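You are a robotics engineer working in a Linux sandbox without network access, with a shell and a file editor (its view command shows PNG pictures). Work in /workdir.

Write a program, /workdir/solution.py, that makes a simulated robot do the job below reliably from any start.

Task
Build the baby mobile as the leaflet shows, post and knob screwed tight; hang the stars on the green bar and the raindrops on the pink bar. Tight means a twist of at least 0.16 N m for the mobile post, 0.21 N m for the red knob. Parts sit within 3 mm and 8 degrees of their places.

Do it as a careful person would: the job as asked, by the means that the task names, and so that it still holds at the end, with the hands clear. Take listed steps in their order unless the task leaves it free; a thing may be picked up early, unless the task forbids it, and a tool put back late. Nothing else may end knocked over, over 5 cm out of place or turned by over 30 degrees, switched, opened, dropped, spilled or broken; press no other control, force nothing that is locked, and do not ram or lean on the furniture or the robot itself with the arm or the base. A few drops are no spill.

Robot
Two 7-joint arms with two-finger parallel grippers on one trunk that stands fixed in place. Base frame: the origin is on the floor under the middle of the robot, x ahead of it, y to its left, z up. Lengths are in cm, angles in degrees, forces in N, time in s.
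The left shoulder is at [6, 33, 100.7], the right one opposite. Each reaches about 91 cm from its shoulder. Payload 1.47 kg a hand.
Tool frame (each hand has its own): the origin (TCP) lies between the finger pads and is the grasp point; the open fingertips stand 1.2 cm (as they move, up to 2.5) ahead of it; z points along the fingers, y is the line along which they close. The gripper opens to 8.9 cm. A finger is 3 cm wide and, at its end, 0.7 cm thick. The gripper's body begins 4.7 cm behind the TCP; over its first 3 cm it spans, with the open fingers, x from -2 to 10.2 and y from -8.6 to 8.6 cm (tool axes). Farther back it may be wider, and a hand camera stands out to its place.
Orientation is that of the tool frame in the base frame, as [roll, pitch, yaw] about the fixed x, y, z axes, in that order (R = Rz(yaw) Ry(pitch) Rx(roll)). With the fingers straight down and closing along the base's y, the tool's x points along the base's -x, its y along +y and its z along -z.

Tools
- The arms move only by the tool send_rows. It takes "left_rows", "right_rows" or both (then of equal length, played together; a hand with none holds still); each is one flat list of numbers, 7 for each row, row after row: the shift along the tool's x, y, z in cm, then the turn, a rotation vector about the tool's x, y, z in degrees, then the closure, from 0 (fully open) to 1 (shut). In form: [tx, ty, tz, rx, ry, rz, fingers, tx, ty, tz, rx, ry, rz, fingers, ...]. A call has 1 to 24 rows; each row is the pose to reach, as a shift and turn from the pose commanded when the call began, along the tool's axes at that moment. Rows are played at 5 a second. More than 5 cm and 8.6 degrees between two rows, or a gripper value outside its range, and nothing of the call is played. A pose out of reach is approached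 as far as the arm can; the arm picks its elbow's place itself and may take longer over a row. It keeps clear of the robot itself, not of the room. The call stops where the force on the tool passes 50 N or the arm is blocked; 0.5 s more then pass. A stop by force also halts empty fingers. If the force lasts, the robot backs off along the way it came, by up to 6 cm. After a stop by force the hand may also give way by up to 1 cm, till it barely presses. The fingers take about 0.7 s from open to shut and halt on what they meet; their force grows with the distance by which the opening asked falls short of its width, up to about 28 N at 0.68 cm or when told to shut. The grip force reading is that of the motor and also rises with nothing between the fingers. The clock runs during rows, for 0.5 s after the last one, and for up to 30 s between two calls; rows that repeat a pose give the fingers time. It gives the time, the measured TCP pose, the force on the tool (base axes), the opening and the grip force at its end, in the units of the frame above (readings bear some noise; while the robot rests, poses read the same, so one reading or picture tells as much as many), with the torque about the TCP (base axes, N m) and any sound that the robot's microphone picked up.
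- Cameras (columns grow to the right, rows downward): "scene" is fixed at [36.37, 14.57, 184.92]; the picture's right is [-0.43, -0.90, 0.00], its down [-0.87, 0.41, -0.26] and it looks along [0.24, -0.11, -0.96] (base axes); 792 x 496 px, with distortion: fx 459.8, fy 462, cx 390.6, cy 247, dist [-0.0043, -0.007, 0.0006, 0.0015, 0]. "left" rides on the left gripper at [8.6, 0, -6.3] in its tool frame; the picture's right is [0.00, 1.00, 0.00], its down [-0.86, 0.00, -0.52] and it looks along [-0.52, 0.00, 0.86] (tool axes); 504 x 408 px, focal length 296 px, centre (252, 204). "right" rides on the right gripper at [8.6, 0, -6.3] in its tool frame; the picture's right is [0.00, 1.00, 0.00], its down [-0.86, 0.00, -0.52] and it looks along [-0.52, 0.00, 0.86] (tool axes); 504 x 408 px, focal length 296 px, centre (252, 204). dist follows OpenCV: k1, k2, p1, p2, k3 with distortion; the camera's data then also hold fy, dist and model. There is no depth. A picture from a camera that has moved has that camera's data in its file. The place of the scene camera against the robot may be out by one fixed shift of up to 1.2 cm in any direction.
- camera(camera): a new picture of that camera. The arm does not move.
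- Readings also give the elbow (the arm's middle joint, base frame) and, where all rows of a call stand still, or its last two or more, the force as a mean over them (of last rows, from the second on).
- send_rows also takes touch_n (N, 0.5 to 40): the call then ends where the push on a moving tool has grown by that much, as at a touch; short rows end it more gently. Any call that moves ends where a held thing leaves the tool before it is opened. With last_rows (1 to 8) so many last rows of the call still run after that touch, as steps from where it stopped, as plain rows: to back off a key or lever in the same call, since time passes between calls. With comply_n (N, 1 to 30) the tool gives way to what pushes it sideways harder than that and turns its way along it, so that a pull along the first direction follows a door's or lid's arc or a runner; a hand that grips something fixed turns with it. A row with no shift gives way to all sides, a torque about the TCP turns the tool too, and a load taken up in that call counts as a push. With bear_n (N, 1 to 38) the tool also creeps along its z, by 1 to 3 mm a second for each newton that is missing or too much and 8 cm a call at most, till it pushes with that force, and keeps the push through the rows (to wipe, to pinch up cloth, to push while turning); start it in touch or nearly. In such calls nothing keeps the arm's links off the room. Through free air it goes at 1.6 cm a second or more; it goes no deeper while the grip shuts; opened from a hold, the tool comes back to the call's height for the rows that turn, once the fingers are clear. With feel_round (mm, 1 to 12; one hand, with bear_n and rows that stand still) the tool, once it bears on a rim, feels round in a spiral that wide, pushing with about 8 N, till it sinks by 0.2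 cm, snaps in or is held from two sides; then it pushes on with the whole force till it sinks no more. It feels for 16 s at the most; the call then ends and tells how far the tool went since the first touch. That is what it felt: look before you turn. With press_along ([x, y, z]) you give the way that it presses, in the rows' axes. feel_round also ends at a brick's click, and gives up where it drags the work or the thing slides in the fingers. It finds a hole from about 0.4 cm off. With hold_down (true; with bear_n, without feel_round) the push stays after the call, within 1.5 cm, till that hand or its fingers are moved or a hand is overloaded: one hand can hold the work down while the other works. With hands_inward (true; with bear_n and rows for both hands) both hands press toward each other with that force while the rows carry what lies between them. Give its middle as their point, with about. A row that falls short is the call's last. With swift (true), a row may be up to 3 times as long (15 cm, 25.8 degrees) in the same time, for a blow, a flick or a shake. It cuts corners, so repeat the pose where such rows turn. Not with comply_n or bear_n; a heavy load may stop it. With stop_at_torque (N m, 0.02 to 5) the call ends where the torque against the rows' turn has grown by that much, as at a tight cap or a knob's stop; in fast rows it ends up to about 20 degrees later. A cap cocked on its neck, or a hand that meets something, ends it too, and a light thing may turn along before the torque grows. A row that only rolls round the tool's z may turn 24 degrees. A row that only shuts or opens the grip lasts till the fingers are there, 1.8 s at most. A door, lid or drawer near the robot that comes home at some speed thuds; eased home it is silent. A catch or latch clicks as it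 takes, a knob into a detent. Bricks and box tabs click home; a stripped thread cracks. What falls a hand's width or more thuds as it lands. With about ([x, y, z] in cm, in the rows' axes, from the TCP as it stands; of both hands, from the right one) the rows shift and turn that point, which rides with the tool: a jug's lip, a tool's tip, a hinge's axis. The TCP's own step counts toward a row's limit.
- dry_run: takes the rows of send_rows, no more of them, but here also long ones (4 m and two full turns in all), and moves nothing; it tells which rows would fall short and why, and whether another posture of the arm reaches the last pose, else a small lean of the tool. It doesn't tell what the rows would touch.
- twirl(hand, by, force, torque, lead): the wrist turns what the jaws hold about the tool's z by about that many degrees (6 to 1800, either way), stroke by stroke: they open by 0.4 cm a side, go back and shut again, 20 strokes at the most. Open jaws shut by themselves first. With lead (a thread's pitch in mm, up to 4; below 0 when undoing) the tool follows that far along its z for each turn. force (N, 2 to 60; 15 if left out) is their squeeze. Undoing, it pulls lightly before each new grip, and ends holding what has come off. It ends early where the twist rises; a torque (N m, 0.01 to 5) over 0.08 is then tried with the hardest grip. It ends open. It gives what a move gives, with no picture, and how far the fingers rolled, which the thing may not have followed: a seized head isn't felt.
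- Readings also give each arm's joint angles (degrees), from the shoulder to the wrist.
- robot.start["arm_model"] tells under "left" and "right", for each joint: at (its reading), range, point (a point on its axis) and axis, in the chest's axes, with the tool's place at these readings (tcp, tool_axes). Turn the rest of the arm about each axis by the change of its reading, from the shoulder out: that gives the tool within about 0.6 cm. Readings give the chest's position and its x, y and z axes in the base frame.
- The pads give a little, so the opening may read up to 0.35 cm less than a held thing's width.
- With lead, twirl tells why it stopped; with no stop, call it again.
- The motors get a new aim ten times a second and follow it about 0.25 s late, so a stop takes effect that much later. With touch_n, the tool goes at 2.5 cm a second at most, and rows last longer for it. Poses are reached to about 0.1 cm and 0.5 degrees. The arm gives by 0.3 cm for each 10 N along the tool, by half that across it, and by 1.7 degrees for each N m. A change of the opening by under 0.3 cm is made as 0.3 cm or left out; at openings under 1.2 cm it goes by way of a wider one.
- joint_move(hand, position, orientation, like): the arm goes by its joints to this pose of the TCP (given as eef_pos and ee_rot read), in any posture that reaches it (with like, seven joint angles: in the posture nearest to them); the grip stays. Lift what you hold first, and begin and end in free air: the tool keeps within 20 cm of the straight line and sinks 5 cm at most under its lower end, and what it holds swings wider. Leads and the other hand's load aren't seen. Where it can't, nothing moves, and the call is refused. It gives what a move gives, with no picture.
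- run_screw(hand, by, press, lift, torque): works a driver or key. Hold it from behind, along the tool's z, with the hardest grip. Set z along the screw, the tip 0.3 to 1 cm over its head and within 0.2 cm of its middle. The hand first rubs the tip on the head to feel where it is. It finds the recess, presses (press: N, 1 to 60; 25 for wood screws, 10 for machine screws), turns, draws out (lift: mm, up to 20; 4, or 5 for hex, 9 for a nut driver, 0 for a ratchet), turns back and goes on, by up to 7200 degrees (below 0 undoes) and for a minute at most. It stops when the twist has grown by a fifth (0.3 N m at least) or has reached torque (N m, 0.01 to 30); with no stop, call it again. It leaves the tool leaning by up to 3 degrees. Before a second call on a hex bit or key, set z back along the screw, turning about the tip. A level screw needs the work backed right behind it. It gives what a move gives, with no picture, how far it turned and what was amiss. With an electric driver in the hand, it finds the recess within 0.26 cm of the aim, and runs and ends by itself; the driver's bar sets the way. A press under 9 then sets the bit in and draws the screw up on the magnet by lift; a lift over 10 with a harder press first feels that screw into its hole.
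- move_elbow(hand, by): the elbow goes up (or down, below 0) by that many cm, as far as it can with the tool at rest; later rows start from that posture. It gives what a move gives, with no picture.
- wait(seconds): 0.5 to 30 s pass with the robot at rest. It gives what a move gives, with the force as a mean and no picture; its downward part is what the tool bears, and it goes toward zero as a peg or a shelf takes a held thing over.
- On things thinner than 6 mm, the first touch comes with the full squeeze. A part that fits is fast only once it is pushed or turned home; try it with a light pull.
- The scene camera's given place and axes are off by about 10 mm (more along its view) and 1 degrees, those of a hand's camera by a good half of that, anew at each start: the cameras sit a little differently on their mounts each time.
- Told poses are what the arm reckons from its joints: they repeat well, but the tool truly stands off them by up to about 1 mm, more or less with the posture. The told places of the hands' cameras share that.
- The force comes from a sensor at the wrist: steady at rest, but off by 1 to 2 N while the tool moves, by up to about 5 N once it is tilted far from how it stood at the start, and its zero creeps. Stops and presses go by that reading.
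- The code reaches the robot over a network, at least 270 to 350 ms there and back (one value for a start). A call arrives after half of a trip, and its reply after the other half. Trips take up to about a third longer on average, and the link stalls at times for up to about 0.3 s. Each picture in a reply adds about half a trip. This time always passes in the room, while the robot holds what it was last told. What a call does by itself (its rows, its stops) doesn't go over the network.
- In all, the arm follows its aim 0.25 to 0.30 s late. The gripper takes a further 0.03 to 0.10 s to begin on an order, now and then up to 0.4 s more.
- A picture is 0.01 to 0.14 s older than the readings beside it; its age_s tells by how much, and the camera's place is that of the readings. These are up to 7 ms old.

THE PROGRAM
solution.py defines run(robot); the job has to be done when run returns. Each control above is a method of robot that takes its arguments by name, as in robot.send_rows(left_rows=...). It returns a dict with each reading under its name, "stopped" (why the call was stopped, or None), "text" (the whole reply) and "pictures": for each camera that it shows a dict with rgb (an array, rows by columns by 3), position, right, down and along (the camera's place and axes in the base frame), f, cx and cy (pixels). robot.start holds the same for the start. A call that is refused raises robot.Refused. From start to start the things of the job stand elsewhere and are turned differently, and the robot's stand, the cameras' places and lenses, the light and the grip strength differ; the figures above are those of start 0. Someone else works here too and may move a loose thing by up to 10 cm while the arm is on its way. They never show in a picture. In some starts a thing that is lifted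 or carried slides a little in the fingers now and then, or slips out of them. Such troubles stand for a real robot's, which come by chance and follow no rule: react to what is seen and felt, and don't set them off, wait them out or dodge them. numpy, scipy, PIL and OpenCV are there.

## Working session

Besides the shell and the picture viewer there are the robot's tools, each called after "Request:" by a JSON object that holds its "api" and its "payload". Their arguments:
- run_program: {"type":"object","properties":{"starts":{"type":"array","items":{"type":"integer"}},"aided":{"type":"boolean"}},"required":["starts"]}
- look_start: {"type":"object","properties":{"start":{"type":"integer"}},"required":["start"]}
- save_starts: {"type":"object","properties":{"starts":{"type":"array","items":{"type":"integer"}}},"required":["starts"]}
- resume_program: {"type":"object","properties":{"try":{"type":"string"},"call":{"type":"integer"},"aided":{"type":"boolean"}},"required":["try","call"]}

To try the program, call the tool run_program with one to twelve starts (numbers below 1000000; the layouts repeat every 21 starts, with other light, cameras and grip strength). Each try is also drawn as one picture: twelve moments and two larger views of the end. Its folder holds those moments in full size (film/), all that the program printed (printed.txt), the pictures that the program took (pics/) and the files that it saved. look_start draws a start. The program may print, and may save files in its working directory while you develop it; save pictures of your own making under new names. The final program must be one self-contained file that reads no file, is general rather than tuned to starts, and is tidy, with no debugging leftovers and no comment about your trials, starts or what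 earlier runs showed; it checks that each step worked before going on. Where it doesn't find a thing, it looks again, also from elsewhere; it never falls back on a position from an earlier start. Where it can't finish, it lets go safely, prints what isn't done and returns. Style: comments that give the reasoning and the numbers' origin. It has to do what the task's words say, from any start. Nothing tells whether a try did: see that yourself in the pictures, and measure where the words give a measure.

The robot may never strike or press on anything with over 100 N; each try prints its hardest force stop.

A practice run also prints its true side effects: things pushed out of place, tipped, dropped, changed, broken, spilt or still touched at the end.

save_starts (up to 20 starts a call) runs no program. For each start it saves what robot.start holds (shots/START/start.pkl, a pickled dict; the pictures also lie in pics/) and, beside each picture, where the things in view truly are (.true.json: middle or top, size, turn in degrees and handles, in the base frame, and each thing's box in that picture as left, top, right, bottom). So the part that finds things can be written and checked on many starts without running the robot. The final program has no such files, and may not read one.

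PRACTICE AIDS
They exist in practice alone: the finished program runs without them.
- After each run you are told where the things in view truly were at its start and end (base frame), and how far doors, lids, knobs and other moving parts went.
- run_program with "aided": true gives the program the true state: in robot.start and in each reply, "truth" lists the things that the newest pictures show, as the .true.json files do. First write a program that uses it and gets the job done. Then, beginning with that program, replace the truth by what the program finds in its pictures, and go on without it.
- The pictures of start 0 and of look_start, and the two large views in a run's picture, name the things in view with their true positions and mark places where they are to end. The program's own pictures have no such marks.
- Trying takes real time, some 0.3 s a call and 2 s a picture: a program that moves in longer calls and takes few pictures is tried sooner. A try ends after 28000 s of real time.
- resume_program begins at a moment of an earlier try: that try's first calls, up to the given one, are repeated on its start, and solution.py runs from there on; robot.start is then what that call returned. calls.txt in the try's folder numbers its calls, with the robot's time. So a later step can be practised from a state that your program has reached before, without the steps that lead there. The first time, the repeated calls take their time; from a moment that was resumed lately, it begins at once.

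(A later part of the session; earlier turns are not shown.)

```bash
cd /workdir && sed -n 1,200p runs/059_start247/log.txt | cut -c1-220 | tail -90; grep -n "def bevel" -A45 m/9_dev.py
```

```text
[518 1061s] TROUBLE the right arm did not arrive: out of reach < play < travel < go < look_at < inspect < find < bevel
Trying again: the right arm did not arrive: out of reach.
[518 1061s] withdraw left
[518 1061s] withdraw right
[518 1061s] === STEP 12 bevel 
[518 1061s] find knob
[522 1070s]   believe knob None
[527 1084s]    TEXT send_rows ["right hand out of reach, approached as far as the arm can: row 8 (row 8: the arm would meet the robot's body; short by 2.8 cm and 7.0 degrees)"]
[527 1084s] TROUBLE the right arm did not arrive: out of reach < play < travel < go < look_at < inspect < find < bevel
Trying again: the right arm did not arrive: out of reach.
[527 1084s] withdraw left
[527 1084s] withdraw right
[527 1084s] === STEP 12 bevel 
[527 1084s] find knob
[529 1088s]    TEXT send_rows ["right hand out of reach, approached as far as the arm can: row 2 (row 2: the arm would meet the robot's body; short by 1.9 cm and 4.0 degrees)"]
[529 1088s] TROUBLE the right arm did not arrive: out of reach < play < travel < park < find < bevel
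Trying again: the right arm did not arrive: out of reach.
[529 1088s] withdraw left
[529 1088s] withdraw right
[529 1088s] === STEP 12 bevel 
[529 1088s] find knob
[531 1091s]    TEXT send_rows ["right hand out of reach, approached as far as the arm can: row 1 (row 1: the arm would meet the robot's body; short by 3.8 cm and 6.0 degrees)"]
[531 1091s] TROUBLE the right arm did not arrive: out of reach < play < travel < park < find < bevel
Trying again: the right arm did not arrive: out of reach.
[531 1091s] withdraw left
[531 1091s] withdraw right
[531 1091s] === STEP 12 bevel 
[531 1091s] find knob
[533 1094s]    TEXT send_rows ["right hand out of reach, approached as far as the arm can: row 1 (row 1: the arm would meet the robot's body; short by 3.9 cm and 4.0 degrees)"]
[533 1094s] TROUBLE the right arm did not arrive: out of reach < play < travel < park < find < bevel
Trying again: the right arm did not arrive: out of reach.
[533 1094s] withdraw left
[533 1094s] withdraw right
[533 1094s] === STEP 12 bevel 
[533 1094s] find knob
[535 1096s]    TEXT send_rows ["right hand out of reach, approached as far as the arm can: row 1 (row 1: the arm would meet the robot's body; short by 3.9 cm and 4.0 degrees)"]
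[535 1096s] TROUBLE the right arm did not arrive: out of reach < play < travel < park < find < bevel
Trying again: the right arm did not arrive: out of reach.
[535 1096s] withdraw left
[535 1096s] withdraw right
[535 1096s] === STEP 12 bevel 
[535 1096s] find knob
[540 1107s]   believe knob None
[545 1120s]    TEXT send_rows ["right hand out of reach, approached as far as the arm can: row 4 (row 4: the arm would meet the robot's body; short by 2.0 cm and 8.0 degrees)"]
[545 1120s] TROUBLE the right arm did not arrive: out of reach < play < travel < go < look_at < inspect < find < bevel
Trying again: the right arm did not arrive: out of reach.
[545 1120s] withdraw left
[545 1120s] withdraw right
[545 1120s] === STEP 13 g knob 
[545 1120s] move_aside knob 
[545 1120s] set_down left 
[551 1141s]   believe knob True sup 0.90 n 44 [-1.06  0.01  2.51] [171.3 -30.2  17.4] held err [ 0.09 -0.23 -0.33] tyaw -58.0 ttilt 1
[551 1141s]   in hand [-0.81 -0.    2.26] [171.4 -29.1  17.2] first [-0.95 -0.01  2.44] [171.4 -29.9  17.4] err [ 0.05 -0.15  0.01] tyaw -58.0 ttilt 1
[553 1148s]   send {'touch_n': 3.0} stopped in row 12 (left hand): the force on the to [67.68 49.57 77.78] [179.8 -30.1 105. ] F [-0.5  0.1  0.2] T [-0.01 -0.1  -0.03] h=-23.98
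[557 1152s]   believe knob True sup 0.91 n 48 [67.58 49.99 75.36] [0. 0. 0.]  err [ 0.08 -0.11 -0.04] tyaw -59.0 ttilt 0
[557 1152s] take left knob 
[562 1165s]   believe knob True sup 0.91 n 54 [67.6  50.03 75.37] [-0.  0.  0.]  err [ 0.1  -0.07 -0.03] tyaw -59.0 ttilt 0
[566 1171s]   believe knob True sup 0.96 n 115 [67.57 50.03 75.32] [-0.   0.   3.7]  err [ 0.07 -0.07 -0.08] tyaw -59.0 ttilt 0
[572 1183s]   grip left True 3.14/3.2 24.7 [67.58 50.09 77.39] [179.9   0.3  18.9] F [-0.5 -0.1 -0.2]
[577 1188s]   believe knob True sup 0.82 n 44 [-0.24  0.02  2.18] [179.9  -0.3  15. ] held err [-0.19 -0.15 -0.18] tyaw -58.0 ttilt 0
[577 1188s]   in hand [-0.02 -0.    2.07] [-179.9    0.3   15. ] first [-0.1   0.01  2.08] [-179.9   -0.    15. ] err [ 0.01 -0.05 -0.08] tyaw -58.0 ttilt 0
[577 1188s]   fetched left goal tool [ 59.56   2.55 101.47] [180.    0.3 -16.3] in hand [-0.02 -0.    2.07] [-179.9    0.3   15. ]
[577 1188s] EXP fetched
[577 1188s] === STEP 14 screw knob  0.21
[577 1188s] find foot
[586 1211s]   believe foot True sup 0.95 n 1031 [59.57  2.78 74.03] [ -0.2  -0.1 148.7]  err [-0.03 -0.03 -0.02] tyaw -103.0 ttilt 0
[586 1211s] start_knob knob 
[588 1220s]   believe knob True sup 0.85 n 49 [-0.09  0.03  2.08] [179.8  -0.   15. ] held err [ 0.07 -0.02  0.02] tyaw -39.0 ttilt 0
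[588 1220s]   in hand [-0.02 -0.    2.07] [-179.9    0.3   15. ] first [-0.1   0.01  2.08] [-179.9   -0.    15. ] err [0.11 0.05 0.03] tyaw -39.0 ttilt 0
[588 1220s]   fetched left goal tool [ 59.6    2.77 101.47] [180.    0.3 -16.3] in hand [-0.02 -0.    2.07] [-179.9    0.3   15. ]
[588 1220s] bring left 
[597 1241s]   believe knob True sup 0.85 n 44 [-0.2   0.02  2.12] [-180.     0.5   15. ] held err [-0.17 -0.04 -0.07] tyaw -93.0 ttilt 0
[597 1241s]   in hand [-0.02 -0.    2.07] [-179.9    0.3   15. ] first [-0.1   0.01  2.08] [-179.9   -0.    15. ] err [ 0.01 -0.07 -0.02] tyaw -93.0 ttilt 0
[597 1241s]   mobile [59.56  2.65 74.08] [  0.    0.  148.6] err [-0.04 -0.15  0.03] tyaw -103.0 ttilt 0
[597 1241s] lower left knob  0.80
[602 1252s]   send {'touch_n': 2.5} stopped in row 2 (left hand): the force on the too [ 59.58   2.7  102.12] [180.    0.2 -16.2] F [ 0.   1.2 -0.6] T [-0.05 -0.13  0.  ] h=0.65
[604 1255s] tighten knob 0.21
[613 1268s]   believe knob True sup 0.92 n 119 [ 59.54   2.72 100.05] [  0.   -0.1 -31.3]  err [-0.06 -0.08 -0.05] tyaw -93.0 ttilt 0
[618 1277s]   grip left True 3.17/3.2 24.9 [ 59.56   2.69 101.97] [180.   -0.4 110.9] F [-0.9  0.2 -0.5]
[619 1278s]   send {'bear_n': 5}  [ 59.57   2.68 101.96] [179.9  -0.2 107. ] F [-2.   0.7  6.5] T [-0.02  0.02  0.03] 
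[620 1280s]   send {'bear_n': 5}  [ 59.56   2.68 101.96] [179.9  -0.3 102.7] F [-1.5  0.3  4.5] T [-0.03 -0.08  0.03] 
[621 1281s]   send {'bear_n': 5}  [ 59.54   2.68 101.96] [179.7  -0.1  98.6] F [-1.6  1.1  4.9] T [-0.02  0.    0.04] 
[622 1282s]   send {'bear_n': 5}  [ 59.55   2.69 101.95] [179.7  -0.1  94.8] F [-1.8  0.2  4.8] T [ 0.07 -0.02  0.03] 
[623 1284s]   send {'bear_n': 5, 'stop_at_torque': 0.09}  [ 59.53   2.7  101.92] [-179.9   -0.4   34.9] F [-1.6  0.2  4.2] T [-0.07 -0.15  0.04] 
[624 1286s]   send {'bear_n': 5, 'stop_at_torque': 0.09}  [ 59.53   2.72 101.89] [-179.8   -0.3  -25.2] F [-2.3  1.3  6.3] T [-0.01 -0.04  0.03] 
[625 1288s]   send {'bear_n': 5, 'stop_at_torque': 0.09}  [ 59.6    2.7  101.82] [-179.9    0.1  -85.1] F [-2.7  0.4  5.1] T [ 0.   -0.08  0.03] 
[626 1290s]   send {'bear_n': 5, 'stop_at_torque': 0.09}  [ 59.57   2.7  101.8 ] [ 179.8    0.2 -145.2] F [-2.1  0.6  5.3] T [ 0.01 -0.13  0.03] 
[633 1301s]   grip left True 3.20/3.2 25.0 [ 59.55   2.75 101.8 ] [-179.9    0.2  110.4] F [-1.9  0.1 -0.7]
[634 1303s]   send {'bear_n': 5}  [ 59.56   2.74 101.79] [180.    0.1 106.5] F [-2.6  0.5  4.9] T [ 0.04 -0.02  0.  ] 
[635 1304s]   send {'bear_n': 5}  [ 59.56   2.74 101.79] [179.9   0.1 102.5] F [-2.8  0.4  4.6] T [ 0.01 -0.02  0.01] 
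```

```bash
cd /workdir && sed -n 425,550p runs/059_start247/calls.txt | cut -c1-260
```

```text
425 837.5 s wait
426 837.9 s camera
427 840.3 s send_rows
428 841.6 s wait
429 842.1 s camera
430 844.7 s send_rows
431 847.8 s send_rows
432 849.0 s send_rows
433 850.2 s send_rows
434 851.3 s send_rows
435 852.6 s send_rows
436 854.1 s wait
437 854.5 s camera
438 856.5 s send_rows
439 858.0 s wait
440 858.4 s camera
441 864.4 s send_rows
442 865.8 s joint_move
443 866.4 s camera
444 872.6 s send_rows
445 875.8 s send_rows
446 877.5 s move_elbow
447 882.7 s send_rows
448 884.4 s move_elbow
449 886.0 s joint_move
450 886.4 s camera
451 894.1 s send_rows
452 895.5 s move_elbow
453 897.0 s wait
454 897.4 s camera
455 899.3 s move_elbow
456 902.0 s send_rows
457 905.2 s send_rows
458 911.3 s send_rows
459 913.1 s move_elbow
460 915.4 s joint_move
461 915.8 s camera
462 922.0 s send_rows
463 923.9 s move_elbow
464 929.9 s send_rows
465 931.5 s move_elbow
466 933.9 s joint_move
467 934.4 s camera
468 940.4 s send_rows
469 942.4 s move_elbow
470 943.9 s wait
471 944.2 s camera
472 946.6 s send_rows
473 951.7 s send_rows
474 953.3 s move_elbow
475 955.0 s joint_move
476 955.4 s camera
477 961.2 s send_rows
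478 963.3 s move_elbow
479 964.7 s wait
480 965.2 s camera
481 967.7 s send_rows
482 973.8 s send_rows
483 975.8 s move_elbow
484 977.2 s joint_move
485 977.5 s camera
486 983.5 s send_rows
487 985.6 s move_elbow
488 987.0 s wait
489 987.4 s camera
490 990.6 s send_rows
491 996.7 s send_rows
492 998.2 s move_elbow
493 1000.9 s joint_move
494 1001.3 s camera
495 1007.3 s send_rows
496 1009.1 s move_elbow
497 1010.5 s wait
498 1010.9 s camera
499 1013.2 s send_rows
500 1018.7 s send_rows
501 1020.3 s move_elbow
502 1021.9 s joint_move
503 1022.3 s camera
504 1028.9 s send_rows
505 1030.9 s move_elbow
506 1032.3 s wait
507 1032.8 s camera
508 1036.5 s send_rows
509 1042.5 s send_rows
510 1044.0 s send_rows
511 1045.7 s move_elbow
512 1048.1 s joint_move
513 1048.5 s camera
514 1054.5 s send_rows
515 1056.5 s move_elbow
516 1057.8 s wait
517 1058.2 s camera
518 1061.0 s send_rows
519 1066.6 s send_rows
520 1068.3 s move_elbow
521 1070.0 s joint_move
522 1070.3 s camera
523 1076.8 s send_rows
524 1078.6 s move_elbow
525 1080.0 s wait
526 1080.4 s camera
527 1084.4 s send_rows
528 1085.6 s move_elbow
529 1088.0 s send_rows
530 1089.5 s move_elbow
531 1091.0 s send_rows
532 1092.2 s move_elbow
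533 1093.6 s send_rows
534 1094.8 s move_elbow
535 1096.3 s send_rows
536 1097.5 s move_elbow
537 1103.1 s send_rows
538 1105.2 s move_elbow
539 1106.8 s joint_move
540 1107.2 s camera
541 1113.9 s send_rows
542 1115.9 s move_elbow
543 1117.4 s wait
544 1117.9 s camera
545 1120.1 s send_rows
546 1131.2 s send_rows
547 1132.7 s move_elbow
548 1134.7 s joint_move
549 1139.1 s send_rows
550 1140.6 s wait
```

```bash
cd /workdir && grep -n "" runs/059_start247/log.txt | sed -n 1,110p | cut -c1-240; cat m/9_dev.py | tail -70
```

```text
1:resumed /workdir/runs/058_start247/state_382.pkl 0.07032065437739354
2:[382 742s] === STEP 8 stash  83.00
3:[382 742s] EXP options 3 [np.float64(3.2), np.float64(3.2), np.float64(3.2)]
4:[382 742s] take left knob 
5:[386 752s]   believe knob True sup 0.91 n 54 [71.51 39.88 75.37] [-0.  0.  1.]  err [ 0.01 -0.22 -0.03] tyaw 167.0 ttilt 0
6:[389 757s]   believe knob True sup 0.95 n 113 [71.51 39.86 75.34] [-0.1 -0.   0.3]  err [ 0.01 -0.24 -0.06] tyaw 167.0 ttilt 0
7:[395 768s]   grip left True 3.07/3.2 25.2 [70.11 39.02 77.23] [179.9 -60.1  30.3] F [-0.2 -0.6 -0.4]
8:[398 771s] set_down left 
9:[398 771s]   no route [87.98 41.16 83.31] [158.1 -11.5  68.1]
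10:[398 771s] TROUBLE the left arm has no free way < travel < go < set_down < stash
11:Trying again: the left arm has no free way.
12:[398 771s] withdraw left
13:[399 775s] withdraw right
14:[399 775s] === STEP 8 stash  83.00
15:[399 775s] EXP options 0 []
16:[399 775s] EXP options 9 [np.float64(3.07), np.float64(3.07), np.float64(3.07), np.float64(3.07), np.float64(3.07)]
17:[399 775s] set_down left 
18:[403 784s]   believe knob True sup 0.88 n 43 [-1.11  0.01  2.6 ] [143.4 -45.8  45.8] held err [ 0.17 -0.46 -0.31] tyaw -151.0 ttilt 51
19:[403 784s]   in hand [-1.1   0.01  2.61] [144.2 -45.4  45.4] first [-1.1   0.01  2.61] [144.2 -45.4  45.4] err [ 0.17 -0.44 -0.3 ] tyaw -151.0 ttilt 51
20:[405 792s]   send {'touch_n': 3.0} stopped in row 14 (left hand): the force on the to [82.07 61.56 78.15] [158.2 -11.7  93.2] F [-0.3  0.   0. ] T [ 0.06 -0.09  0.  ] h=-23.84
21:[409 796s]   believe knob True sup 0.90 n 57 [83.36 59.85 75.36] [ 0.   0.  -2.6]  err [ 0.06 -0.15 -0.04] tyaw -147.0 ttilt 0
22:[409 796s] EXP stashed [83.36 59.85 75.36] [ 0.   0.  -2.6] 81.89394752031554
23:[409 796s] === STEP 9 bevel 
24:[409 796s] find knob
25:[422 826s]   believe knob True sup 0.94 n 97 [83.37 59.9  75.33] [ 0.  -0.   1.5]  err [ 0.07 -0.1  -0.07] tyaw -147.0 ttilt 0
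26:[422 826s] EXP bevel holds 0
27:[422 826s] === STEP 10 g knob 
28:[422 826s] take left knob 
29:[426 838s]   believe knob True sup 0.91 n 51 [83.38 59.9  75.39] [ 0.  -0.1  0.9]  err [ 0.08 -0.1  -0.01] tyaw -147.0 ttilt 0
30:[429 842s]   believe knob True sup 0.94 n 95 [83.35 59.87 75.39] [ 0.  -0.1  0.7]  err [ 0.05 -0.13 -0.01] tyaw -147.0 ttilt 0
31:[435 853s]   grip left True 3.14/3.2 24.7 [82.9  59.83 77.75] [179.6 -30.3  15.6] F [-0.4 -0.3  0. ]
32:[440 858s]   believe knob True sup 0.85 n 46 [-1.07  0.01  2.52] [171.4 -30.   17.4] held err [-0.09 -0.14 -0.37] tyaw -147.0 ttilt 0
33:[440 858s]   in hand [-0.81 -0.    2.26] [171.4 -29.1  17.2] first [-0.95 -0.01  2.44] [171.4 -29.9  17.4] err [ 0.   -0.1  -0.02] tyaw -147.0 ttilt 0
34:[440 858s]   fetched left goal tool [ 59.23   2.87 101.76] [180.  -30.2 -46.3] in hand [-0.81 -0.    2.26] [171.4 -29.1  17.2]
35:[440 858s] EXP fetched
36:[440 858s] === STEP 11 stash  66.00
37:[440 858s] EXP options 0 []
38:[440 858s] EXP options 0 []
39:[440 858s] EXP options 0 []
40:[440 858s] EXP options 0 []
41:[440 858s] EXP stashed [-0.81 -0.    2.26] [171.4 -29.1  17.2] 33.70261918660321
42:[440 858s] === STEP 12 bevel 
43:[440 858s] find knob
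44:[443 866s]   believe knob None
45:[444 873s]    TEXT send_rows ["right hand out of reach, approached as far as the arm can: row 21 (row 21: the arm would meet the robot's body; short by 0.6 cm and 1.0 degrees)"]
46:[444 873s] TROUBLE the right arm did not arrive: out of reach < play < travel < go < look_at < inspect < find < bevel
47:Trying again: the right arm did not arrive: out of reach.
48:[444 873s] withdraw left
49:[444 873s] withdraw right
50:[445 876s] === STEP 12 bevel 
51:[445 876s] find knob
52:[450 886s]   believe knob None
53:[456 902s]    TEXT send_rows ["right hand out of reach, approached as far as the arm can: row 4 (row 4: the arm would meet the robot's body; short by 0.4 cm and 4.0 degrees)"]
54:[456 902s] TROUBLE the right arm did not arrive: out of reach < play < travel < go < look_at < inspect < find < bevel
55:Trying again: the right arm did not arrive: out of reach.
56:[456 902s] withdraw left
57:[456 902s] withdraw right
58:[457 905s] === STEP 12 bevel 
59:[457 905s] find knob
60:[461 915s]   believe knob None
61:[462 922s]    TEXT send_rows ["right hand out of reach, approached as far as the arm can: row 20 (row 20: the arm would meet the robot's body; short by 3.2 cm and 5.0 degrees)"]
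62:[462 922s] TROUBLE the right arm did not arrive: out of reach < play < travel < go < look_at < inspect < find < bevel
63:Trying again: the right arm did not arrive: out of reach.
64:[462 922s] withdraw left
65:[462 922s] withdraw right
66:[462 922s] === STEP 12 bevel 
67:[462 922s] find knob
68:[467 934s]   believe knob None
69:[472 947s]    TEXT send_rows ["right hand out of reach, approached as far as the arm can: row 5 (row 5: the arm would meet the robot's body; short by 1.1 cm and 5.0 degrees)"]
70:[472 947s] TROUBLE the right arm did not arrive: out of reach < play < travel < go < look_at < inspect < find < bevel
71:Trying again: the right arm did not arrive: out of reach.
72:[472 947s] withdraw left
73:[472 947s] withdraw right
74:[472 947s] === STEP 12 bevel 
75:[472 947s] find knob
76:[476 955s]   believe knob None
77:[481 968s]    TEXT send_rows ["right hand out of reach, approached as far as the arm can: row 6 (row 6: the arm would meet the robot's body; short by 0.8 cm and 3.0 degrees)"]
78:[481 968s] TROUBLE the right arm did not arrive: out of reach < play < travel < go < look_at < inspect < find < bevel
79:Trying again: the right arm did not arrive: out of reach.
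80:[481 968s] withdraw left
81:[481 968s] withdraw right
82:[481 968s] === STEP 12 bevel 
83:[481 968s] find knob
84:[485 977s]   believe knob None
85:[490 991s]    TEXT send_rows ["right hand out of reach, approached as far as the arm can: row 9 (row 9: the arm would meet the robot's body; short by 0.4 cm and 2.0 degrees)"]
86:[490 991s] TROUBLE the right arm did not arrive: out of reach < play < travel < go < look_at < inspect < find < bevel
87:Trying again: the right arm did not arrive: out of reach.
88:[490 991s] withdraw left
89:[490 991s] withdraw right
90:[490 991s] === STEP 12 bevel 
91:[490 991s] find knob
92:[494 1001s]   believe knob None
93:[499 1013s]    TEXT send_rows ["right hand out of reach, approached as far as the arm can: row 5 (row 5: the arm would meet the robot's body; short by 1.6 cm and 7.0 degrees)"]
94:[499 1013s] TROUBLE the right arm did not arrive: out of reach < play < travel < go < look_at < inspect < find < bevel
95:Trying again: the right arm did not arrive: out of reach.
96:[499 1013s] withdraw left
97:[499 1013s] withdraw right
98:[499 1013s] === STEP 12 bevel 
99:[499 1013s] find knob
100:[503 1022s]   believe knob None
101:[508 1036s]    TEXT send_rows ["right hand out of reach, approached as far as the arm can: row 12 (row 12: the arm would meet the robot's body; short by 0.4 cm and 4.0 degrees)"]
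102:[508 1036s]   send {} it fell short [  0.88  -5.5  110.21] [174.4  -8.9 155.1] F [ 0.1 -0.3  0.2] T [0.02 0.03 0.02] 
103:[508 1036s] TROUBLE the right arm did not arrive: it fell short < play < travel < go < look_at < inspect < find < bevel
104:Trying again: the right arm did not arrive: it fell short.
105:[508 1036s] withdraw left
106:[508 1036s] withdraw right
107:[508 1036s] === STEP 12 bevel 
108:[508 1036s] find knob
109:[513 1048s]   believe knob None
110:[518 1061s]    TEXT send_rows ["right hand out of reach, approached as far as the arm can: row 7 (row 7: the arm would meet the robot's body; short by 0.9 cm and 4.0 degrees)"]
_wrap(Job, 'choose_ornament', after=lambda self, r, *a: _log('  choose', r[0].name, r[0].middle, r[1]))
_wrap(Job, 'fetch', after=lambda self, r, body, e: _log('  fetched', r[0].side, 'goal tool', _p(self.over_seat(body, r[1].seat, 0)), 'in hand', _p(body.pose)))
for _n in ('plan', 'sought'): _wrap(Job, _n)
_wrap(Job, 'check_grip', after=lambda self, r, arm, v: _log('  in hand', _p(arm.held.pose), 'first', _p(arm.first_seen), _truth(arm.held)))
cv2.setNumThreads(1)
_wrap(Arm, 'route', after=lambda self, r, goal, *a: r is None and _log('  no route', _p(goal)))
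_wrap(Arm, 'grip', after=lambda self, r, w: _log('  grip', self.side, r, f'{self.gap:.2f}/{w}', _S['last'].get(self.side + '_finger_force'), _p(self.pose), 'F', self.force))
def _snd(self, r, poses, **o):
    if r or 'bear_n' in o:
        h = ''
        if self.held and self.held.shape in PLACES: h = f"h={_S['job'].height_over(self.held, PLACES[self.held.shape][0]):.2f}"
        _log('  send', {k: v for k, v in o.items() if k != 'press_along'}, (r or '')[:50], _p(self.pose), 'F', self.force, 'T', self.torque, h)
_wrap(Arm, 'send', after=_snd)
def _look(self, v):
    if _CFG.get('views'): _dump((v, [b.at(b.pose) for b in _S['job'].bodies if b.pose is not None]), f"view_{_S['n']}.pkl")
    if _S['truth']: _json.dump(_S['truth'], open(f"truth_{_S['n']}.json", 'w'))
_wrap(Arm, 'look', after=_look)
def _named():
    return {k: v for k, v in globals().items() if isinstance(v, (Shape, type)) and getattr(v, '__module__', None) in (Shape.__module__, None) or isinstance(v, Shape)}
class _P(_pk.Pickler):
    def persistent_id(s, o):
        if isinstance(o, _Robot): return 'ROBOT'
        if any(o is f for f in FINGERS): return 'F%d' % [o is f for f in FINGERS].index(True)
        return s.names.get(id(o))
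def _dump(o, name):
    with open(name, 'wb') as f:
        p = _P(f); p.names = {id(v): k for k, v in _named().items()}; p.dump(o)
def _load(name, robot=None):
    class U(_pk.Unpickler):
        def persistent_load(s, k): return robot if k == 'ROBOT' else FINGERS[int(k[1])] if k in ('F0', 'F1') else globals()[k]
    return U(open(name, 'rb')).load()
_attempt = Job.attempt
def _att(self, step, *a):
    _S['job'] = self; _S['step'] = _S.get('step', -1) + 1
    if _S['step'] < _S.get('from', 0): return True
    if _S['step'] > _CFG.get('until', 99): raise SystemExit
    def logged(*a):
        _dump((self, _S['step']), f"state_{_S['n']}.pkl"); _log('=== STEP', _S['step'], step.__name__, _nm(a))
        try: return step(*a)
        except (ValueError, IndexError): _log('TROUBLE BUG', _tb.format_exc()); raise
        except Trouble as e: _log('TROUBLE', e, '<', ' < '.join(f.name for f in _tb.extract_tb(e.__traceback__)[::-1] if f.name not in ('g', 'logged'))); raise
    return _attempt(self, logged, *a)
Job.attempt = _att
_run, _Job = run, Job
def run(robot):
    global Job
    robot = _Robot(robot)
    if _CFG.get('resume') and robot.start.get('t', 0) > 1:
        import glob as _g
        best = None
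        for f in _CFG['resume']:
            job, step = _load(f, robot)
            d = sum(norm(place(a.pose) - robot.start[a.side + '_eef_pos']) for a in job.arms)
            if best is None or d < best[0]: best = d, job, step, f
        _, job, _S['from'], f = best
        _S['n'] = int(f.split('_')[-1][:-4]); print('resumed', f, best[0])
        for a, b in zip(job.arms, job.arms[::-1]): a.read(robot.start); a.chain.neighbour = b.chain.shoulder
        if _CFG.get('exp'):
            _S['job'] = job
            try: exec(open(_CFG['exp']).read(), dict(globals(), job=job, robot=robot))
            except Exception: print(_tb.format_exc())
            return
        class Job(_Job):
            def __new__(cls, r):
                globals()['Job'] = _Job
                return job
    try: _run(robot)
    except SystemExit: pass
    except Exception: print(_tb.format_exc()); _bi.print(_tb.format_exc()[-600:])
    _log('END cpu', round(_time.process_time()))
```

```bash
cd /workdir && wc -l m/*.py && cat m/4_*.py
```

```text
   121 m/0_head.py
   284 m/1_parts.py
   434 m/2_vision.py
   384 m/3_arm.py
   258 m/4_bench.py
   395 m/5_handle.py
   600 m/6_job.py
   147 m/9_dev.py
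  2623 total


# ---------------------------------------------------------------- knowing where things are

SPOTS = grid(115, 0.6)[in_work_area(grid(115, 0.6))] + TABLE * Z
CLOSE = 0.55  # the share of an outline that has to lie on edges for a fit to be believed
ROLL = 8.0    # the knob is nearly a ball, so it is kept this much farther from the table's edges


class Bench:
    """The two arms, and what is known about the things on the table."""

    def __init__(self, robot):
        self.robot = robot
        self.arms = [Arm(robot, 'left'), Arm(robot, 'right')]
        self.scene_camera = Camera(robot.start['pictures']['scene'])
        self.leaflet, self.mobile = Body('leaflet', LEAFLET), Body('foot', FOOT)
        self.post, self.drum, self.knob = Body('post', POST), Body('drum', DRUM), Body('knob', KNOB)
        self.green, self.pink = Body('green bar', GREEN), Body('pink bar', PINK)
        # Large things come first, so that small ones are not sought in their colours.
        self.bodies = [self.leaflet, self.mobile, self.green, self.pink, self.post,
                       Body('star', STAR), Body('star', STAR), Body('raindrop', RAINDROP),
                       Body('raindrop', RAINDROP), self.knob, self.drum]
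        self.table = None
        self.hung = {}  # ornament: seat

    def others(self, *bodies):
        return [b for b in self.bodies if b.pose is not None and not b.holder and b not in bodies]

    def hiding(self, body):
        """All that may hide the body from a hand's camera."""
        return self.others(body) + [a.held for a in self.arms if a.held and a.held is not body]

    def free_seats(self, shape):
        return [seat for seat in PLACES[shape] if not any(np.allclose(seat, s) for s in self.hung.values())]

    def off_table(self, points):
        """How far points are outside the part of the table that is known to be there."""
        return (points[..., :2] @ self.table[:, :2].T + self.table[:, 2]).max(-1)

    def hazard(self, points):
        """A price for having a part at these points: what falls off the table is lost for good.

        A part may bounce about as far as it fell, so it is best carried low.
        """
        height = points[..., 2] - TABLE
        stray = np.minimum(4 + 0.7 * height, 15) + ROLL * bool(self.knob.holder)
        return np.maximum(self.off_table(points) + stray, 0) + 0.1 * height

    def nearest_arm(self, point):
        return min(self.arms, key=lambda arm: level_distance(arm.chain.shoulder, point))

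    # ------------------------------------------------------------ going places

    def go(self, arm, goal):
        """Moves an arm clear of everything, once the other one is out of its way."""
        for other in self.arms:
            if other is not arm:
                self.park(other)
        self.travel(arm, goal)

    def travel(self, arm, goal):
        arm.raise_elbow()
        start, rows = arm.pose, arm.route(goal, Room(self.others()), self.hazard)
        if rows is not None:
            arm.play(rows)
            if not arm.mirrored(goal, arm.joints):
                return arm.raise_elbow()
            arm.play([*rows[::-1], start])
        arm.missed.append(goal)
        raise Trouble(f'the {arm.side} arm has no free way')

    def park(self, arm):
        if not arm.parked:
            self.travel(arm, arm.parking)
            arm.park()

    # ------------------------------------------------------------ looking

    def scene(self):
        return View(self.robot.camera(camera='scene')['pictures']['scene'], self.scene_camera)

    def sought(self, body, views, others, near=None, reach=15):
        """The best Fit of the body near a point or anywhere, or None."""
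        spots = SPOTS if near is None else SPOTS[level_distance(SPOTS, near) < reach]
        if body is not self.mobile:
            if self.mobile.pose is not None:  # it may have fallen on the foot
                spots = spots + np.outer(level_distance(spots, place(self.mobile.pose)) < 6.5, 2.4 * Z)
            return locate(body, views, others, spots)
        foot = locate(Body('foot', FOOT), views, others, spots)
        if body.shape is FOOT:
            return foot
        # The bars may hide the foot, so the mobile is also tried where it stood.
        return max((self.turned(shift(place(each.pose) - place(body.pose)) @ body.pose, views, others)
                    for each in [body] + ([foot.body] if foot else [])), key=lambda each: each.worth)

    def turned(self, pose, views, others):
        """The best Fit of the mobile at this place, its bars turned by up to 90 degrees either way."""
        yaws = [0] if self.green in self.bodies else range(-90, 90, 15)
        fits = [fit([self.mobile.at(each)], [STANDING], views, others, (2, 1, 0.5, 0.15))[0]
                for each in pose @ turns(Z, yaws)]
        # Where the bars do not show, all headings fit alike, and the given one is kept.
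        best = max(zip(fits, yaws), key=lambda each: each[0].worth * (1 if each[1] else 1.1))[0]
        if best.body.pose[:3, 0] @ pose[:3, 0] < 0:  # the bars fit as well with their ends swapped
            best.body.pose = best.body.pose @ turn(180 * Z)
        return best

    def believe(self, body, result, sure=True):
        """Takes over a fitted pose: for sure if the edges support it, else only as a hint."""
        if result is None or sure and result.support < CLOSE:
            return False
        body.pose, body.sure = result.body.pose, sure
        if body is self.mobile:
            body.pose = frame(Z, body.pose[:3, 0], place(body.pose) * (X + Y) + TABLE * Z)
        return True

    def survey(self):
        """Finds everything, and learns how the three cameras really sit."""
        for arm in self.arms:
            arm.park()
            arm.fingers(OPEN)
        scene = self.scene()
        for body in self.bodies:
            self.believe(body, self.sought(body, [scene], self.others(body)), sure=False)
        views = [view for arm in self.arms for view in self.calibrate(arm)]
        for body in self.bodies[1:]:
            near = None if body.pose is None else body.middle
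            nearest = views if near is None else sorted(
                views, key=lambda view: level_distance(place(view.tool), near))[:4]
            seen = [b for b in self.others(body) if b.sure or b is self.leaflet]
            self.believe(body, self.sought(body, nearest, seen, near, 7))
        seen = [body for body in self.bodies if body.sure]
        if len(seen) < 5:
            raise Trouble('too few parts are in sight')
        fit(seen, [FIXED] * len(seen), [scene], (), (4, 3, 2, 1.2, 0.6, 0.3), self.scene_camera)
        if not any(self.believe(self.leaflet, self.sought(self.leaflet, each, seen), sure=False)
                   for each in ([scene], views)):
            raise Trouble('the leaflet is not in sight')
        base = carry(self.leaflet.pose, np.array([(x, y, 0) for x in (-19, 19) for y in (2, 17)]))
        self.table = table_sides(scene, np.vstack([base, *(body.middle for body in seen)]))

    def find_rest(self):
        """Seeks afresh what the hands have not seen yet; its first sighting may have been wrong."""
        rest = [body for body in self.bodies[1:] if not body.sure]
        for body in rest:
            body.pose = None
        for body in rest:
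            self.find(body)

    def calibrate(self, arm):
        """Four views from one spot, a quarter roll apart.

        The camera's error turns with the hand while the parts stay put, so the fit can tell the
        two apart. The fingers, whose place is known, tie the camera to the tool.
        """
        middles = np.array([b.middle for b in self.others(self.leaflet)] + [65 * X])
        out = middles[np.argsort(level_distance(middles, arm.chain.shoulder))[:5]].mean(0)
        out = (out - arm.chain.shoulder) * (X + Y)
        spot = arm.chain.shoulder * (X + Y) + unit(out) * min(norm(out), 56) + (TABLE + 24) * Z
        self.go(arm, arm.upright(spot, -135))
        views = [arm.look()]
        for _ in range(3):
            arm.roll_to(arm.pose @ turn(90 * Z), 90)
            views.append(arm.look())
        fingers, bare = views[0].fingers, [view.without_fingers() for view in views]
        fit(fingers, [FIXED] * 2, bare, (), (1.6, 1.2, 0.6, 0.3, 0.15), arm.camera)
        seen = []
        for body in self.others(self.leaflet):
            result = self.sought(body, views, seen + [b for b in self.others() if b is self.leaflet],
                                 body.middle, 7)
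            seen += [result.body] if result else []
        # To a tilted camera all parts seem raised, but only the post can lean on another.
        seen = [body if body.shape is POST else body.laid_flat() for body in seen]
        slacks = [LEANING if body.shape is POST else LYING for body in seen]
        fit(seen + fingers, slacks + [FIXED] * 2, bare, camera=arm.camera)
        return views

    def refresh(self, view, *apart):
        """Checks that the things in view are where they were; someone may have moved one."""
        for body in self.others(*apart):
            if not view.inside(view.project(body.middle[None]))[0]:
                continue
            result, = fit([body], [LEVEL], [view], self.hiding(body), (0.6, 0.3, 0.15))
            if result.support > CLOSE or result.bad < 40 or body is self.leaflet:
                continue
            if not self.believe(body, self.sought(body, [view], self.hiding(body), body.middle)):
                self.believe(body, self.sought(body, [self.scene()], self.others(body), body.middle),
                             sure=False)

    def sight(self, body, views):
        """Measures a loose body in close views; it is sought round its place if it is not there."""
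        result = way_up(refit(body, views, self.hiding(body)), body.pose, views, self.hiding(body))
        if result.support < 0.8:  # it may even have moved between the views
            again = self.sought(body, views[-1:], self.hiding(body), body.middle)
            if again and again.support > result.support + 0.1:
                result = again
        if not self.believe(body, result):
            body.sure = False
            raise Trouble(f'the {body.name} is not where it was')

    def inspect(self, point, axis=0 * Z):
        """Views of the point from two sides, by the nearer hand unless its load is in the way.

        axis: a direction that is to be measured, and so is best looked at squarely.
        """
        first, second = sorted(self.arms, key=lambda arm: (bool(arm.held), arm is not self.nearest_arm(point)))
        return self.look_at(first, point, axis) or self.look_at(second, point, axis)

    def look_at(self, arm, point, axis):
        out = unit((point - arm.chain.shoulder) * (X + Y))
        ways = np.vstack([frame(out * np.sin(tilt) - Z * np.cos(tilt), out) @ turns(Z, range(0, 360, 30))
                          for tilt in np.radians((0, 20, 40))])
        rays = carry(ways @ arm.camera.told, np.outer((28, 36, 48), Z))
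        poses = (shift(point - rays) @ ways[:, None]).reshape(-1, 4, 4)
        lines = point - place(poses @ arm.camera.told)
        # While the place of the post or of the mobile is in doubt, the hand stays above their height.
        lowest = TABLE + (12 if self.post.sure and self.mobile.sure else 31)
        free = (Room(self.others()).hand_gap(poses, arm.gap) > 3) & (place(poses)[:, 2] > lowest)
        prices = np.where(free, arm.strain(poses) + norm(lines) / 15 + 6 * np.abs(unit(lines) @ axis), np.inf)
        views = []
        for _ in range(2):
            best = prices.argmin()
            if prices[best] < np.inf:
                self.go(arm, poses[best])
                views.append(arm.look())
                prices += 3 * ramp(angle_between(lines, lines[best]), 45, 0)
        return views

    def find(self, body):
        """Looks from the scene camera, where the body was last, then all over the table."""
        for arm in self.arms:
            self.park(arm)
            if not arm.held:
                arm.fingers(OPEN)  # they would hide a part of the view
        hint = self.sought(body, [self.scene()], self.others(body))
        points = [b.middle for b in (hint and hint.body, body) if b and b.pose is not None]
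        self.believe(body, hint, sure=False)
        points += [spot for spot in grid(100, 25) + TABLE * Z if self.off_table(spot) < 12]
        for point in points:
            views = self.inspect(point * (X + Y) + (TABLE + (body is self.mobile) * body.shape.centre[2]) * Z)
            results = [self.sought(body, views, self.hiding(body))] if views else []
            if views and body is not self.mobile and level_distance(point, place(self.mobile.pose)) < 25:
                results += self.perched(body, views)
            # Chance matches with other things' edges are worth about 1.5, true ones 4 and more.
            results = [result for result in results if result and result.worth > 2.5]
            if self.believe(body, max(results, key=lambda result: result.worth, default=None)):
                return
        raise Trouble(f'the {body.name} is nowhere to be seen')

    def perched(self, body, views):
        """Fits of the body on the mobile: it may have landed on or over its place, or on the foot."""
        mobile, yaws = self.mobile, range(-90, 90, 15) if body in (self.green, self.pink) else [0]
        fits = [fit([body.at(mobile.pose @ shift(height * Z) @ seat @ yaw)], [LEANING], views, self.others(body))[0]
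                for seat in self.free_seats(body.shape) for height in (0, 1.2) for yaw in turns(Z, yaws)]
        if body is not self.post:  # only its colour is like the foot's
            footless = Body('mobile', Shape('wood', mobile.shape.pieces[1:]), mobile.pose)
            fits.append(self.sought(body, views, [footless, *self.others(body, mobile)], place(mobile.pose)))
        return fits
```

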